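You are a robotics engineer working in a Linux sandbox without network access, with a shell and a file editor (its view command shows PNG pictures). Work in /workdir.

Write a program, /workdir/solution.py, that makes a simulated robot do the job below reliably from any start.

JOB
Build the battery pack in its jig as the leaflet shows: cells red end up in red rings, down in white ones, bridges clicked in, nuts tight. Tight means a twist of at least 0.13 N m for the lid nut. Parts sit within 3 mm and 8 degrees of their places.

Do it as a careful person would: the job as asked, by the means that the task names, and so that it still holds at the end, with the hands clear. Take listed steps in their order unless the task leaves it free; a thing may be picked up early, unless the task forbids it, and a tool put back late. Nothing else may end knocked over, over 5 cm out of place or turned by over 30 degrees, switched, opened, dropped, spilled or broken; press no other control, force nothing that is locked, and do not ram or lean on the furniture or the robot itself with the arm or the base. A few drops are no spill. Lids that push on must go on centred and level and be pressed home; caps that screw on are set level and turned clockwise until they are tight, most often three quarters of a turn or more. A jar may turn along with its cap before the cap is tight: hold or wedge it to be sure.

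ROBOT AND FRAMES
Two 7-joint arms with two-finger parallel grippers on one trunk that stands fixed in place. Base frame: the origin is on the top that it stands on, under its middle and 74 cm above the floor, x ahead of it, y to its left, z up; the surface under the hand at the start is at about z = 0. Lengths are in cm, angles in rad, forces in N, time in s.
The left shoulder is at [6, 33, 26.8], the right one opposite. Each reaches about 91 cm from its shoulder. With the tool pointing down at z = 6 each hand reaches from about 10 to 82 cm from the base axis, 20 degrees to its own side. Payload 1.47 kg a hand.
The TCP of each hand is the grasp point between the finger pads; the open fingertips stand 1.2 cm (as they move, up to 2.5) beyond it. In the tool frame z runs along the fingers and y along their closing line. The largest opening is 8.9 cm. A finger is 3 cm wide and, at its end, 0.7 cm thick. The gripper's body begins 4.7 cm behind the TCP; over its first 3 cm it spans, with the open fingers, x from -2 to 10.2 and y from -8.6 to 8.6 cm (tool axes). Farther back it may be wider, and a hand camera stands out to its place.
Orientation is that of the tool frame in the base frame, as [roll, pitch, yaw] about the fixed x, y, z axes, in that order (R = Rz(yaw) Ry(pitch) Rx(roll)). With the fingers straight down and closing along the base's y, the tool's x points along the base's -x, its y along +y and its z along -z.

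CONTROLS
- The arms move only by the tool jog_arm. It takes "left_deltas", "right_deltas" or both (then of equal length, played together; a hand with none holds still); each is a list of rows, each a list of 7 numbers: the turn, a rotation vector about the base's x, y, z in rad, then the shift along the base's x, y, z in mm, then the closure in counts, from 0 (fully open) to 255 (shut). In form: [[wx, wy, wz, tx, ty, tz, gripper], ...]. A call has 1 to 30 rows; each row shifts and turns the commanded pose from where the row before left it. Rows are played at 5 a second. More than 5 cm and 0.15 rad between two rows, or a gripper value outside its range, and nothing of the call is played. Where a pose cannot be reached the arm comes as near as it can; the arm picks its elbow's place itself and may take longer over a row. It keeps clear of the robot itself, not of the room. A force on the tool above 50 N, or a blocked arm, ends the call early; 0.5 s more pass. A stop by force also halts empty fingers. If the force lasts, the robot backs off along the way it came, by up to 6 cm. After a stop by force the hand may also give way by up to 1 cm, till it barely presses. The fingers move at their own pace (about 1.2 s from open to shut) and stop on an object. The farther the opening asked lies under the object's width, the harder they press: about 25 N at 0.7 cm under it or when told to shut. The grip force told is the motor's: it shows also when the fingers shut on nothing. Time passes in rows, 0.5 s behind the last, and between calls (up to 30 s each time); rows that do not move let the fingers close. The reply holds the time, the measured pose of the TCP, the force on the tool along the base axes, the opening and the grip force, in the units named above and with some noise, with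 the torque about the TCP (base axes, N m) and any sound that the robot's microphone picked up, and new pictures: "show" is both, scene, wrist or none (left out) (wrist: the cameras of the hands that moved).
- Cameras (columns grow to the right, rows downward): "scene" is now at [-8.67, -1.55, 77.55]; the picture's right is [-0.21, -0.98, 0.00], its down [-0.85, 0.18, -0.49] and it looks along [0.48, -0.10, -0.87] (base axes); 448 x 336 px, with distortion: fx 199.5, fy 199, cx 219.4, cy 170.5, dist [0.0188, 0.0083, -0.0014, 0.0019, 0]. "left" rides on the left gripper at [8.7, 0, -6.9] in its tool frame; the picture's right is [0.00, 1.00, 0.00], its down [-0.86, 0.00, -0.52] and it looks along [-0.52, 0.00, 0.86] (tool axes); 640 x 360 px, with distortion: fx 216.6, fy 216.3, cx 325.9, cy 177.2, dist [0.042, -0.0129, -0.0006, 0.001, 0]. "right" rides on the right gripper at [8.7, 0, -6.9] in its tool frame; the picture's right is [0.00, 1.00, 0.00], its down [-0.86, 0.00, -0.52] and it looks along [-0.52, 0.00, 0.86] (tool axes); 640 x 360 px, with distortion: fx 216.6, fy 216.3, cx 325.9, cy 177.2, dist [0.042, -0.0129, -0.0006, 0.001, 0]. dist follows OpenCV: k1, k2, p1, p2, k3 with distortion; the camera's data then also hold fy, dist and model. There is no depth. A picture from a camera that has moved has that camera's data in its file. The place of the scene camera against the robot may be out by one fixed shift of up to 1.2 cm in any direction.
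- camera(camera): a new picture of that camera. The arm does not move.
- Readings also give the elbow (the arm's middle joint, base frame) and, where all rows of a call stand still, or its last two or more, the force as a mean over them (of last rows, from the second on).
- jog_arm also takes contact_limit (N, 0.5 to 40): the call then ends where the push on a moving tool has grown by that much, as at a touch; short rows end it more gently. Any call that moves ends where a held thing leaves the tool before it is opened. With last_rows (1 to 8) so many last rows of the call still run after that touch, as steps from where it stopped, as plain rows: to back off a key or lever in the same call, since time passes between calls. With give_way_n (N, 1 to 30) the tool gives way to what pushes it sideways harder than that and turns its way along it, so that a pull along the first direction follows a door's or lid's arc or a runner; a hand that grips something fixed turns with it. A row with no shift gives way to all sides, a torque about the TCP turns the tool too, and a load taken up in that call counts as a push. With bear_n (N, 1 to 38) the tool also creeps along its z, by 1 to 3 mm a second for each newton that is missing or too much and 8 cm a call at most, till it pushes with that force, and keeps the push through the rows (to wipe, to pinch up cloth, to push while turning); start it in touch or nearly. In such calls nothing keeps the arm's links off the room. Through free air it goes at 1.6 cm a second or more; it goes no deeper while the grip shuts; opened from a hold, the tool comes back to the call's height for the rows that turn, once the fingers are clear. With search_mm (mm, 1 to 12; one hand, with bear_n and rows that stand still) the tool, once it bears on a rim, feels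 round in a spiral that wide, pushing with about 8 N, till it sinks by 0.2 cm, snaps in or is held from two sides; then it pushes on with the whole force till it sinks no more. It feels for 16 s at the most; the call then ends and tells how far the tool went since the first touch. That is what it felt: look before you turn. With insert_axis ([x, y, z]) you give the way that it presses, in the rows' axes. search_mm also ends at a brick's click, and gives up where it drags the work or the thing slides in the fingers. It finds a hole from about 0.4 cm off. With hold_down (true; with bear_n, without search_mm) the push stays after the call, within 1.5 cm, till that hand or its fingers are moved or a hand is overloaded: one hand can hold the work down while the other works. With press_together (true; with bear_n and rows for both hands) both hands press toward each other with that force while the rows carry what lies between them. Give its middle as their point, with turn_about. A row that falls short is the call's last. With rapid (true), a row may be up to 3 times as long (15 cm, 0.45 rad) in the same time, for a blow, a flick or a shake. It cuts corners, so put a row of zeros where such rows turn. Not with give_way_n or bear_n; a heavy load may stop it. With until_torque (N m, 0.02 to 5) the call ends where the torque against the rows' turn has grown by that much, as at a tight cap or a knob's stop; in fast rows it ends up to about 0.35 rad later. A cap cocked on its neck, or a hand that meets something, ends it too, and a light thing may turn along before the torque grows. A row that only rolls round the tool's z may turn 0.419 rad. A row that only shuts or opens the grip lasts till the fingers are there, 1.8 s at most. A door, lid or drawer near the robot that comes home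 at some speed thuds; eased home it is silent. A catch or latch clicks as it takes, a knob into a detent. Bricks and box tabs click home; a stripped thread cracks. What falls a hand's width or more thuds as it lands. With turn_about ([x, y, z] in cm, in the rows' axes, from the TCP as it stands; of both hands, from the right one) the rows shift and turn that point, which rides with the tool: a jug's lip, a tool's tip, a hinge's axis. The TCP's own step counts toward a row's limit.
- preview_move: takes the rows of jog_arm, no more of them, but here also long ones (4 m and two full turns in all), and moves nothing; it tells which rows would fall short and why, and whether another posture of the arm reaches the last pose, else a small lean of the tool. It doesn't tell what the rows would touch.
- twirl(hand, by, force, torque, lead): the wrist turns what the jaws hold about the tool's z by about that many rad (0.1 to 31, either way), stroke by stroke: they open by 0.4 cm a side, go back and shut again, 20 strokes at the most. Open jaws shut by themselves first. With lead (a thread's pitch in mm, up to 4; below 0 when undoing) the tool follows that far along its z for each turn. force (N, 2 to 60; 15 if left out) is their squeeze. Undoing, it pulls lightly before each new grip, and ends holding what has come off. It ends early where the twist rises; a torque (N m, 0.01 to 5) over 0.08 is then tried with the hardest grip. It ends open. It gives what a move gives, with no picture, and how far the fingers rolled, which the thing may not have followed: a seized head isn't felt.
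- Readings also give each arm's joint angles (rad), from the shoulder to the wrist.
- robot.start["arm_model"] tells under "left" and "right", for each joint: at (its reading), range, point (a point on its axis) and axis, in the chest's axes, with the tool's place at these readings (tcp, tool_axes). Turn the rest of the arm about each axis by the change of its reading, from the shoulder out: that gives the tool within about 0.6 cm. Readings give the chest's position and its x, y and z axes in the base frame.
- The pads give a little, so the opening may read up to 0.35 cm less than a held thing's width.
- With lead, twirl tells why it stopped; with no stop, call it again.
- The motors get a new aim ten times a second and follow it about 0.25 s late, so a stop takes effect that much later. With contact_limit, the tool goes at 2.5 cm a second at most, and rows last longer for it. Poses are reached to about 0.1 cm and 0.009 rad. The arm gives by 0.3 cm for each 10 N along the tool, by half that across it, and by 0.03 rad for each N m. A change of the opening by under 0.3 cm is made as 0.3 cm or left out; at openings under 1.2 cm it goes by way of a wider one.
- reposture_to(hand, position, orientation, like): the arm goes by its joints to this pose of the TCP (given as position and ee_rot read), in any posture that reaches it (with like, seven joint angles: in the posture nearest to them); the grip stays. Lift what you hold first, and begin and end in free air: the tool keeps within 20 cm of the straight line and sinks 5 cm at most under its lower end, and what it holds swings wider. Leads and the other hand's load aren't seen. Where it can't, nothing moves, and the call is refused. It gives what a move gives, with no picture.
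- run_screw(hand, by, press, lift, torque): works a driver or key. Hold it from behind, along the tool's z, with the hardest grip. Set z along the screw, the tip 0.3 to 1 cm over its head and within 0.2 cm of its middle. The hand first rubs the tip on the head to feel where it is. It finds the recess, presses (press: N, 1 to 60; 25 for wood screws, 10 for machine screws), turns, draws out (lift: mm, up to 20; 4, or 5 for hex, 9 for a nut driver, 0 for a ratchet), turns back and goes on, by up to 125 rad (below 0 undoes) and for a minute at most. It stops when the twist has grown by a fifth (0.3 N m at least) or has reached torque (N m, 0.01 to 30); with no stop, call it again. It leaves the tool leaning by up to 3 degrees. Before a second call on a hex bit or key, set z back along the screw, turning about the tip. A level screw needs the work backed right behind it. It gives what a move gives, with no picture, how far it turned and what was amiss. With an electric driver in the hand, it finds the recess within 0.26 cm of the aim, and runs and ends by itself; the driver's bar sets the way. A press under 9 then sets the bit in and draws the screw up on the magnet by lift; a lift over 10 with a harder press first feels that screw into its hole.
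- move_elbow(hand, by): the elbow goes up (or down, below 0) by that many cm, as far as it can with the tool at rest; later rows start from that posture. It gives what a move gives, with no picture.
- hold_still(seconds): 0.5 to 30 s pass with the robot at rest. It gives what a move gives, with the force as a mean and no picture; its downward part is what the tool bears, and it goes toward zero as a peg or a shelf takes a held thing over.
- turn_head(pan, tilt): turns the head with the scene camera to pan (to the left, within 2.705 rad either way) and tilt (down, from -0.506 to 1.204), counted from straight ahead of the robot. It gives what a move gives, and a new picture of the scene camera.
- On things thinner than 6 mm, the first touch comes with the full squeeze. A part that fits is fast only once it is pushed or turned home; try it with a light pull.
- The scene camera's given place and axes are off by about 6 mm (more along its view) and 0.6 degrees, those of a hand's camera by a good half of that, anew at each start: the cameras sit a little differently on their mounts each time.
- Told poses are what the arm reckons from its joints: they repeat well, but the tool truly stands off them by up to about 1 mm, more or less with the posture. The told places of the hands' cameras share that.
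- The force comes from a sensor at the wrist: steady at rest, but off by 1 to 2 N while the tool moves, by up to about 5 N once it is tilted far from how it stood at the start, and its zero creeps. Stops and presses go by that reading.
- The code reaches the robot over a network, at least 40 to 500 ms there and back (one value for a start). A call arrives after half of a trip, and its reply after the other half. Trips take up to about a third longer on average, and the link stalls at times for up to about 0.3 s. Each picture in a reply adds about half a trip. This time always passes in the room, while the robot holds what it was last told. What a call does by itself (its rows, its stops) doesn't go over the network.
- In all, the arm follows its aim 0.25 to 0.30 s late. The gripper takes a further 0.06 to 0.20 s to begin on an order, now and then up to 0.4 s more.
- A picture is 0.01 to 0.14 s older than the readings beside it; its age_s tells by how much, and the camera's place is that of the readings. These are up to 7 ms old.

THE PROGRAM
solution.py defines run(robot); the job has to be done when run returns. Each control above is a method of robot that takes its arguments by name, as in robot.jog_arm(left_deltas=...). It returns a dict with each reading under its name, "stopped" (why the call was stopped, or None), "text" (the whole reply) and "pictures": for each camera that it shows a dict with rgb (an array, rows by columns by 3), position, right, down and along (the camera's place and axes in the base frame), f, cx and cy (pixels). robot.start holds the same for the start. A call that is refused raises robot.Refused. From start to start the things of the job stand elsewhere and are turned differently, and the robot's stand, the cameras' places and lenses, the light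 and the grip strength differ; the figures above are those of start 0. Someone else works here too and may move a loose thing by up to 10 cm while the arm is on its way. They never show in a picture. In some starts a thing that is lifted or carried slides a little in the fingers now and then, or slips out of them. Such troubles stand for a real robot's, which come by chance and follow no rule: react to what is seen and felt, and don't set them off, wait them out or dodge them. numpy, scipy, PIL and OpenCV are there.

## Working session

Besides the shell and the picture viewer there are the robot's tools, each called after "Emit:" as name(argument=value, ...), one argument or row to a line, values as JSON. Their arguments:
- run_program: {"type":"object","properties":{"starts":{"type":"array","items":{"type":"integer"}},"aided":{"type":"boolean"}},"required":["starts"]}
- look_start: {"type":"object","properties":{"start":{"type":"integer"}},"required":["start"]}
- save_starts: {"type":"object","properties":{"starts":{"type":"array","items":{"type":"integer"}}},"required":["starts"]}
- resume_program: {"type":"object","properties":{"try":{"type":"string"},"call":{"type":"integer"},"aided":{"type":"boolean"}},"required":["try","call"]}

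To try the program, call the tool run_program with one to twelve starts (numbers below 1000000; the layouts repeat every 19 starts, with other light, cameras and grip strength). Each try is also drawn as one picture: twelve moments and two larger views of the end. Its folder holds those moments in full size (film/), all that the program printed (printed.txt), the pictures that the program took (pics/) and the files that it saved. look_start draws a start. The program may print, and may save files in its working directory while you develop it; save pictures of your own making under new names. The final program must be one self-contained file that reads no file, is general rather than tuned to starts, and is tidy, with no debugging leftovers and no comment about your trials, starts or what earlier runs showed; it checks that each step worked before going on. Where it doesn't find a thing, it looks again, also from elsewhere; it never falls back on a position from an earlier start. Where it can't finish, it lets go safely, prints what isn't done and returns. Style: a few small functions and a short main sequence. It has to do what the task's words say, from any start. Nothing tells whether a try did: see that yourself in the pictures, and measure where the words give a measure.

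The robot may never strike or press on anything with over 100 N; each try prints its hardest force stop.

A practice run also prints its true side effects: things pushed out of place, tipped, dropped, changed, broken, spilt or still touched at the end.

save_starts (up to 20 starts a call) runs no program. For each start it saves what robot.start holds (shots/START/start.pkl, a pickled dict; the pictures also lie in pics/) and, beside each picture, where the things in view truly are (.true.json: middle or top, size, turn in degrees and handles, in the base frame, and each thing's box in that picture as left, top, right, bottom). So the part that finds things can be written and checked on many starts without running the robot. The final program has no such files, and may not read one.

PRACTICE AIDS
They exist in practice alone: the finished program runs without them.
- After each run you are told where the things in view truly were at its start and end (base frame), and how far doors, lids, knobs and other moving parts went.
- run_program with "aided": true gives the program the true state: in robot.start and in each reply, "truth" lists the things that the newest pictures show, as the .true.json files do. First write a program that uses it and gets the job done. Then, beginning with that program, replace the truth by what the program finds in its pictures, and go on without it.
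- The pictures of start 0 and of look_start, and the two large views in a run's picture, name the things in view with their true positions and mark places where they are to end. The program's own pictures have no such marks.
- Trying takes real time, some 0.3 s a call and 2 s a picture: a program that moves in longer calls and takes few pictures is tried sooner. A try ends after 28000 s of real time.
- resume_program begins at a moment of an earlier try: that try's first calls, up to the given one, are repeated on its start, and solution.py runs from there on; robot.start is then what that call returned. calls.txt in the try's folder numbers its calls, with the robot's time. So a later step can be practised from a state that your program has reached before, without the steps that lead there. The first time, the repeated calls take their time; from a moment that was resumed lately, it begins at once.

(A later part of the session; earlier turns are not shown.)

View /workdir/v/a.png

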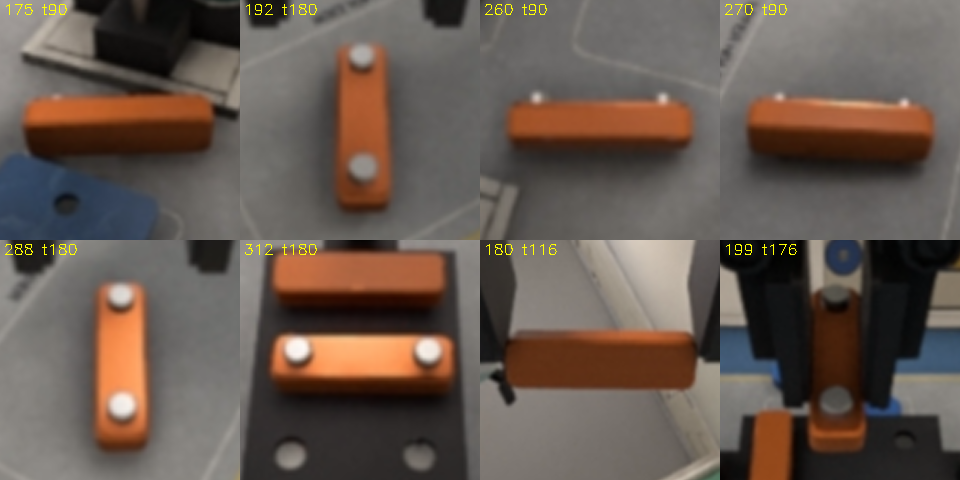

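```bash
cd /workdir && ls src && wc -l src/*.py && cat build.sh
```

```text
10_geometry.py
20_things.py
25_kinds.py
30_vision.py
40_arms.py
50_bench.py
60_finding.py
70_planning.py
80_handling.py
90_building.py
dev.py
exp_nut.py
  205 src/10_geometry.py
   61 src/20_things.py
   69 src/25_kinds.py
  231 src/30_vision.py
  191 src/40_arms.py
  170 src/50_bench.py
  190 src/60_finding.py
  113 src/70_planning.py
  153 src/80_handling.py
  257 src/90_building.py
   95 src/dev.py
   43 src/exp_nut.py
 1778 total
#!/bin/bash
cd /workdir
cat src/[0-9]*.py > lib.py
if [ "$1" = dev ]; then (cat lib.py; sed "s/skip_nuts=SKIP/skip_nuts=${2:-0}/" src/dev.py) > solution.py; elif [ "$1" = final ]; then cp lib.py solution.py; fi
python3 -m py_compile lib.py solution.py
```

```bash
cd /workdir && cat src/10_geometry.py src/20_things.py src/25_kinds.py
```

```text
"""Builds the battery pack: cells, upper holder, bridges, board, lid and nuts.

Lengths are in cm, angles in rad, forces in N. A pose is a 4 x 4 matrix.
"""
import collections
import contextlib
import functools
import itertools

import cv2
import numpy as np
from scipy.spatial import cKDTree
from scipy.spatial.transform import Rotation

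# ---------------------------------------------------------------- geometry

X, Y, Z = np.eye(3)
DOWN = np.diag([-1.0, 1.0, -1.0])


def rot(vector):
    return cv2.Rodrigues(np.asarray(vector, float))[0]


def rotvec(matrix):
    return Rotation.from_matrix(matrix).as_rotvec()


def pose(turn=np.eye(3), place=(0, 0, 0)):
    result = np.eye(4)
    result[:3, :3], result[:3, 3] = turn, place
    return result


def shift(vector):
    return pose(place=vector)


def inv(frame):
    return pose(frame[:3, :3].T, -frame[:3, :3].T @ frame[:3, 3])


def apply(frame, points):
    return np.asarray(points, float) @ frame[:3, :3].T + frame[:3, 3]


def spin(yaw):
    return pose(rot(Z * yaw))


def raised(frame, height):
    return shift(Z * height) @ frame


def offset(a, b):
    """How far two poses lie apart, and by what angle."""
    return norm((a - b)[:3, 3]), norm(rotvec(a[:3, :3] @ b[:3, :3].T))


def near(a, b, distance, turn):
    return bool(np.less(offset(a, b), (distance, turn)).all())


def nudged(frame, step, pivot):
    """The frame turned by step[3:] about the pivot and shifted by step[:3]."""
    turn = rot(step[3:])
    return pose(turn, pivot - turn @ pivot + step[:3]) @ frame


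def dot(a, b):
    return np.einsum("...i,...i", a, b)


def norm(vectors):
    return np.sqrt(dot(vectors, vectors))


def unit(vectors):
    return vectors / np.maximum(norm(vectors), 1e-9)[..., None]


def angle(a, b):
    return float(np.arccos(np.clip(unit(a) @ unit(b), -1, 1)))


def heading(vector):
    return float(np.arctan2(vector[1], vector[0]))


def circle(count):
    angles = np.arange(count) * 2 * np.pi / count
    return np.c_[np.cos(angles), np.sin(angles), np.zeros(count)]


def block(colour, half_x, half_y, low, high, x=0.0, y=0.0, corner=0.0):
    return colour, x, y, half_x, half_y, corner, low, high


def disc(colour, radius, low, high, x=0.0, y=0.0):
    return block(colour, radius, radius, low, high, x, y, radius)


def beyond_outline(x, y, half_x, half_y, corner):
    """How far points lie outside a rounded rectangle round the origin."""
    x, y = abs(x) - half_x + corner, abs(y) - half_y + corner
    return np.hypot(np.maximum(x, 0), np.maximum(y, 0)) + np.minimum(np.maximum(x, y), 0) - corner


def outline(x, y, half_x, half_y, corner, spacing):
    """Points round a rounded rectangle, and the tangents there."""
    inner = np.array([half_x - corner, half_y - corner, 0])
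    count = 4 * max(3 if inner.max() < 0.01 else 1, round(corner * np.pi / 2 / spacing))
    normals = circle(count) @ rot(Z * np.pi / count).T
    points = [np.sign(normals) * inner + corner * normals] if corner else []
    tangents = [np.cross(Z, normals)] if corner else []
    for normal in np.round(circle(4)):
        along = np.cross(Z, normal)
        half = abs(along @ inner)
        steps = max(0, round(2 * half / spacing))
        stops = ((np.arange(steps) + 0.5) / max(steps, 1) * 2 - 1) * half
        points.append(normal * (abs(normal @ inner) + corner) + np.outer(stops, along))
        tangents.append(np.tile(along, (steps, 1)))
    return np.vstack(points) + [x, y, 0], np.vstack(tangents)


class Shape:
    """A body made of upright prisms, each of one colour."""

    FACES = np.vstack([circle(16), Z, -Z])

    def __init__(self, *solids, spacing=0.25, ground="unknown"):
        self.solids, self.spacing = solids, spacing
        self.colours = np.array([solid[0] for solid in solids] + [ground])
        self.dims = np.array([solid[1:] for solid in solids], float)
        x, y, half_x, half_y, corner, low, high = self.dims.T
        self.middles = np.c_[x, y, (low + high) / 2]
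        self.halves = np.c_[half_x, half_y, (high - low) / 2]
        self.offsets = self.middles @ self.FACES.T + self.halves @ abs(self.FACES).T
        self.offsets -= np.outer(corner, abs(self.FACES).sum(1) - 1)
        self.low = (self.middles - self.halves).min(0)
        self.high = (self.middles + self.halves).max(0)
        self.middle = (self.low + self.high) / 2
        self.corners = np.vstack([self.middles + self.halves * signs for signs in itertools.product((-1, 1), repeat=3)])
        self.radius = norm(self.high - self.middle)
        self.outlines = [outline(*dims[:5], spacing * max(1, dims[2] / 12)) for dims in self.dims]

    def cast(self, eye, rays):
        """Distance, solid and face where each ray first meets the body, from 2 cm on (inf, -1 for a miss)."""
        sight = self.middles - eye
        ray, solid = np.nonzero(dot(sight, sight) - (rays @ sight.T) ** 2 < dot(self.halves, self.halves))
        slope = (rays @ self.FACES.T + 1e-9).astype("f4")[ray]
        reach = (self.offsets - self.FACES @ eye).astype("f4")[solid] / slope
        entries = np.where(slope < 0, reach, -np.inf)
        entry = entries.max(1)
        hits = np.flatnonzero((entry > 2) & (entry < np.where(slope > 0, reach, np.inf).min(1)))
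        hits = hits[np.argsort(-entry[hits], kind="stable")]
        distances, (solids, faces) = np.full(len(rays), np.inf), np.full((2, len(rays)), -1)
        distances[ray[hits]], solids[ray[hits]], faces[ray[hits]] = entry[hits], solid[hits], entries[hits].argmax(1)
        return distances, solids, faces

    def rims(self, eye):
        """Points, tangents and solids of the lines that each solid turns to the eye."""
        found = []
        for index, (dims, (points, tangents)) in enumerate(zip(self.dims, self.outlines)):
            low, high = dims[5:]
            facing = dot(tangents[:, 1::-1] * [1, -1], (eye - points)[:, :2]) > 0
            levels = [(high, facing | (eye[2] > high)), (low, facing | (eye[2] < low))][:1 + (high - low > 0.03)]
            lines = [(points[seen] + Z * level, tangents[seen]) for level, seen in levels]
            heights = np.arange(low + self.spacing / 2, high, self.spacing)
            if len(heights) and facing.any():
                around = np.sign(RIM) * (self.halves[index] - dims[4]) + dims[4] * RIM + [*dims[:2], 0]
                sight = around[:, 0] - eye[0] + 1j * (around[:, 1] - eye[1])
                bearing = np.angle(sight * np.conj(sight.mean()))
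                for point in around[[bearing.argmin(), bearing.argmax()]]:
                    lines.append((point + np.outer(heights, Z), np.tile(Z, (len(heights), 1))))
            found += [(points, tangents, np.full(len(points), index)) for points, tangents in lines]
        return [np.concatenate(column) for column in zip(*found)]

    def distance(self, points):
        """How far the nearest of the points stays from the body; below zero if it is inside."""
        x, y, z = points.T.astype("f4")[:, None] - self.middles.T.astype("f4")[..., None]
        half_x, half_y, half_z, corner = np.c_[self.halves, self.dims[:, 4]].T.astype("f4")[..., None]
        return float(np.maximum(beyond_outline(x, y, half_x, half_y, corner), abs(z) - half_z).min(initial=9.0))

    def placed(self, frame):
        """The solids as they stand at a pose that is square to the axes."""
        middles, halves = apply(frame, self.middles), self.halves @ abs(frame[:3, :3]).T
        corners = self.dims[:, 4] * abs(frame[2, 2])
        return [block(colour, half_x, half_y, z - half_z, z + half_z, x, y, corner) for colour, corner, (x, y, z),
                (half_x, half_y, half_z) in zip(self.colours, corners, middles, halves)]

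    @functools.cache
    def skin(self, spacing):
        """Points spread over the body's surface."""
        found = []
        for x, y, half_x, half_y, corner, low, high in self.dims[self.halves[:, 2] > 0.015]:
            ring = outline(x, y, half_x, half_y, corner, spacing)[0]
            found += [ring + Z * level for level in np.linspace(low, high, int((high - low) / spacing) + 2)]
            for scale in np.arange(0, 1, spacing / min(half_x, half_y)):
                found += [(ring - [x, y, 0]) * scale + [x, y, level] for level in (low, high)]
        points = np.vstack(found)
        return points[np.unique(np.round(points / spacing * 1.5), axis=0, return_index=True)[1]]


RIM = circle(96) @ rot(Z * np.pi / 96).T


# ---------------------------------------------------------------- the things of the job

COLOURS = dict(                  # of faces that look up, against the plate's grey
    orange=(1.57, 0.85, 0.39), blue=(0.46, 0.73, 1.17), brass=(1.3, 1.05, 0.55), teal=(0.48, 0.95, 0.91),
    red=(1.3, 0.54, 0.52), dark=(0.42, 0.41, 0.42), white=(1.46, 1.39, 1.3), yellow=(1.36, 1.1, 0.33),
    board=(0.29, 0.51, 0.75), rust=(0.8, 0.42, 0.24), mat=(0.62, 0.83, 1.07), plate=(1, 1, 1),
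    steel=(np.nan,) * 3, unknown=(np.nan,) * 3)

PLATE = 0.8                      # top of the jig's plate
ROD_TOP, RING_TOP = 10.7, 1.68   # in the pack's frame: x along the pack, z up from the plate
ENDS = (-5.22, 5.22)
POCKETS = [(x, y) for y in (-1.75, 1.75) for x in (-2.6, 0.0, 2.6)]
CUPS = [(x, y) for y in (-6.2, -0.7) for x in (-12.5, -17.0, -21.5)]


def lower_holder(ring_colours):
    rings = [(disc(colour, 1.26, 1.53, RING_TOP, *pocket), disc("dark", 0.96, RING_TOP, RING_TOP + 0.002, *pocket))
             for pocket, colour in zip(POCKETS, ring_colours)]
    return Shape(block("dark", 4.16, 3.03, 0, 1.53), block("dark", 6.24, 1.22, 0, 1.53),
                 *(disc("unknown", 0.2, 1.53, ROD_TOP, x) for x in ENDS), *itertools.chain(*rings))


PLATE_TOP = block("unknown", 29.93, 11.92, -0.01, 0, corner=0.8)
STANDS = [block("unknown", 0.4, 1.7, 0, 1.0, x, 0.8) for x in (13.2, 20.8)]
JIG = Shape(block("unknown", 6.65, 3.45, 0, 1.0), *(disc("unknown", 1.35, 0, 1.4, *cup) for cup in CUPS), *STANDS)
CELL = Shape(disc("teal", 0.9, 0, 5.35), disc("red", 0.9, 5.35, 6.43), disc("steel", 0.43, 6.43, 6.5),
             disc("steel", 0.8, -0.002, 0))
UPPER = Shape(block("dark", 4.1, 3.0, 0, 1.4), block("dark", 6.2, 1.2, 0, 1.4),
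              *(disc("dark", 0.77, 1.4, 2.5, x) for x in ENDS),
              *(disc("unknown", 0.24, 2.5, 2.502, x) for x in ENDS),
              *(disc("unknown", 0.37, 1.4, 1.402, *pocket) for pocket in POCKETS),
              *(disc("unknown", 1.0, -0.002, 0, *pocket) for pocket in POCKETS))
BRIDGE = Shape(block("orange", 2.48, 0.7, 0.58, 1.4, corner=0.2), block("rust", 2.48, 0.7, 0.578, 0.58, corner=0.2),
               *(disc("steel", 0.36, 0, 0.578, x) for x in (-1.75, 1.75)), spacing=0.2)
BOARD = Shape(block("board", 6.1, 2.0, 0, 0.18, corner=0.3), block("yellow", 1.0, 0.69, 0.18, 2.2, x=1.2, corner=0.15),
              *(disc("unknown", 0.25, z, z + 0.002, x) for x in ENDS for z in (-0.002, 0.18)))
LID = Shape(block("white", 6.33, 2.81, 0.15, 1.4, corner=0.6),
            block("yellow", 1.74, 1.26, 1.4, 1.402, x=-2.0), block("unknown", 1.1, 0.78, 1.4, 1.402, x=1.22, corner=0.2),
            *(disc("unknown", 0.25, 1.4, 1.402, x) for x in ENDS), *(disc("white", 0.6, 0, 0.15, x) for x in ENDS))
NUT = Shape(disc("blue", 1.08, 0.45, 1.29), disc("brass", 0.7, 0, 0.45), disc("unknown", 0.23, 1.29, 1.292), spacing=0.15)


def tip_reach(width):
    """How far the fingertips stand beyond the TCP at an opening."""
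    return np.sqrt(5.5 ** 2 - (width / 2 - 0.85) ** 2) - 2.96


@functools.cache
def gripper(width):
    """The hand at an opening, in the tool frame."""
    tip, gap = tip_reach(width), width / 2
    fingers = [part for side in (-1, 1) for part in (
        block("dark", 1.5, 0.35, tip - 4.2, tip, y=side * (gap + 0.35)),
        block("dark", 0.95, 0.62, tip - 4.6, tip - 1.0, y=side * (gap + 0.62)),
        block("dark", 1.4, 1.0, tip - 6.0, tip - 4.0, y=side * (gap + 1.1)),
        block("dark", 1.2, 2.2, -8.5, tip - 5.6, y=side * (gap * 0.7 + 3.6)))]
    return Shape(*fingers, block("white", 3.0, 5.5, -10, -4.7, corner=1), block("white", 4.2, 5.5, -28, -9, corner=3),
                 block("dark", 1.5, 2.0, -13.2, -8.3, x=-4.6), block("dark", 3.0, 1.5, -12, -7.5, x=5.5),
                 block("dark", 1.5, 2.6, -10, -5.5, x=8.8))


# ---------------------------------------------------------------- the sorts of parts, and how they can be held

UP, ROUND, OVER, ASIDE = np.eye(4), spin(np.pi), pose(rot(X * np.pi)), pose(rot(X * np.pi / 2))
SPINS = [spin(step * np.pi / 12) for step in range(24)]
SLIDES = (0, -0.9, 0.9)

Grasp = collections.namedtuple("Grasp", "cost frame width")


def pinches(width, centre, depths, steps, slides=SLIDES, yaws=(0,), cost=0.0, end=UP):
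    """Grasps across a width of a part, leaning from its top by up to so many steps of 15 degrees."""
    tilts = np.arange(-steps, steps + 1) * np.pi / 12
    return [Grasp(cost + abs(tilt) + 2 * abs(slide) + 3 * (1 - depth / depths[0]),
                  end @ shift(centre) @ spin(yaw) @ pose(DOWN @ rot(Y * tilt))
                  @ shift([slide, 0, depth - tip_reach(width)]), width)
            for yaw, tilt, slide, depth in itertools.product(yaws, tilts, slides, depths)]


def grounded(shape, frame):
    """The pose moved up or down until the shape just touches the level zero."""
    return raised(frame, -apply(frame, shape.skin(0.2))[:, 2].min())


class Kind:
    """A sort of part.

    keys: the colours that give it away; rests: the ways it can lie; turns: the turns that leave it the same;
    rim: how far above its seat it may catch.
    """

    def __init__(self, name, count, shape, keys, rests, turns, rim, grasps):
        self.name, self.count, self.shape, self.keys, self.rim = name, count, shape, keys, rim
        self.rests = [grounded(shape, rest) for rest in rests]
        self.turns = np.array(turns)
        self.grasps = sorted(grasps, key=lambda grasp: grasp.cost)


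class Part:
    """A loose part and where it was last seen."""

    def __init__(self, kind, frame):
        self.kind, self.frame = kind, frame

    @property
    def middle(self):
        return apply(self.frame, self.kind.shape.middle)


CELLS = Kind("cell", 6, CELL, ("teal", "red"), (UP, OVER, pose(rot(Y * np.pi / 2)), pose(rot(-Y * np.pi / 2))),
             SPINS, 1.3, [grasp for end in (UP, raised(OVER, 6.5))
                          for grasp in pinches(1.8, (0, 0, 5.2), (1.3, 0.5, -0.1), 6, end=end)])
UPPERS = Kind("upper holder", 1, UPPER, ("dark",), (UP,), (UP, ROUND), 4.8,
              pinches(6.05, (0, 0, 0.8), (0.55, 0.3), 2))
BRIDGES = Kind("bridge", 3, BRIDGE, ("orange",), (UP, OVER, ASIDE, inv(ASIDE)),
               (UP, ROUND), 0.5, pinches(1.4, (0, 0, 1), (0.32, 0.1), 12)
               + pinches(4.96, (0, 0, 1), (0.32, 0.1), 12, yaws=(np.pi / 2,), cost=2)
               + pinches(4.96, (0, 0, 0.4), (0.1,), 2, yaws=(np.pi / 2,), cost=6, end=raised(ASIDE, 1)))
BOARDS = Kind("board", 1, BOARD, ("board", "yellow"), (UP, ROUND), (UP,), 2.3,
              pinches(1.4, (1.2, 0, 1.4), (0.8, 0.4), 3, yaws=(0, np.pi))
              + pinches(2.0, (1.2, 0, 1.4), (0.8, 0.4), 3, yaws=(-np.pi / 2, np.pi / 2), cost=2))
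LIDS = Kind("lid", 1, LID, ("white", "yellow"), (UP, ROUND), (UP,), 2.1,
            pinches(5.6, (0, 0, 0.8), (0.55, 0.3), 2, yaws=(0, np.pi)))
NUTS = Kind("nut", 2, NUT, ("blue",), (UP, OVER, ASIDE, inv(ASIDE)), SPINS, 0.7,
            pinches(2.18, (0, 0, 0.87), (0.5, 0.25, 0.1), 6)
            + pinches(1.4, (0, 0, -0.2), (0.15,), 0, slides=(0,), cost=6, end=OVER)
            + pinches(1.4, (0, -1.15, 0), (0.4,), 0, slides=(0,), yaws=(-np.pi / 2, np.pi / 2), cost=6, end=ASIDE))
KINDS = (UPPERS, LIDS, BOARDS, CELLS, BRIDGES, NUTS)
```

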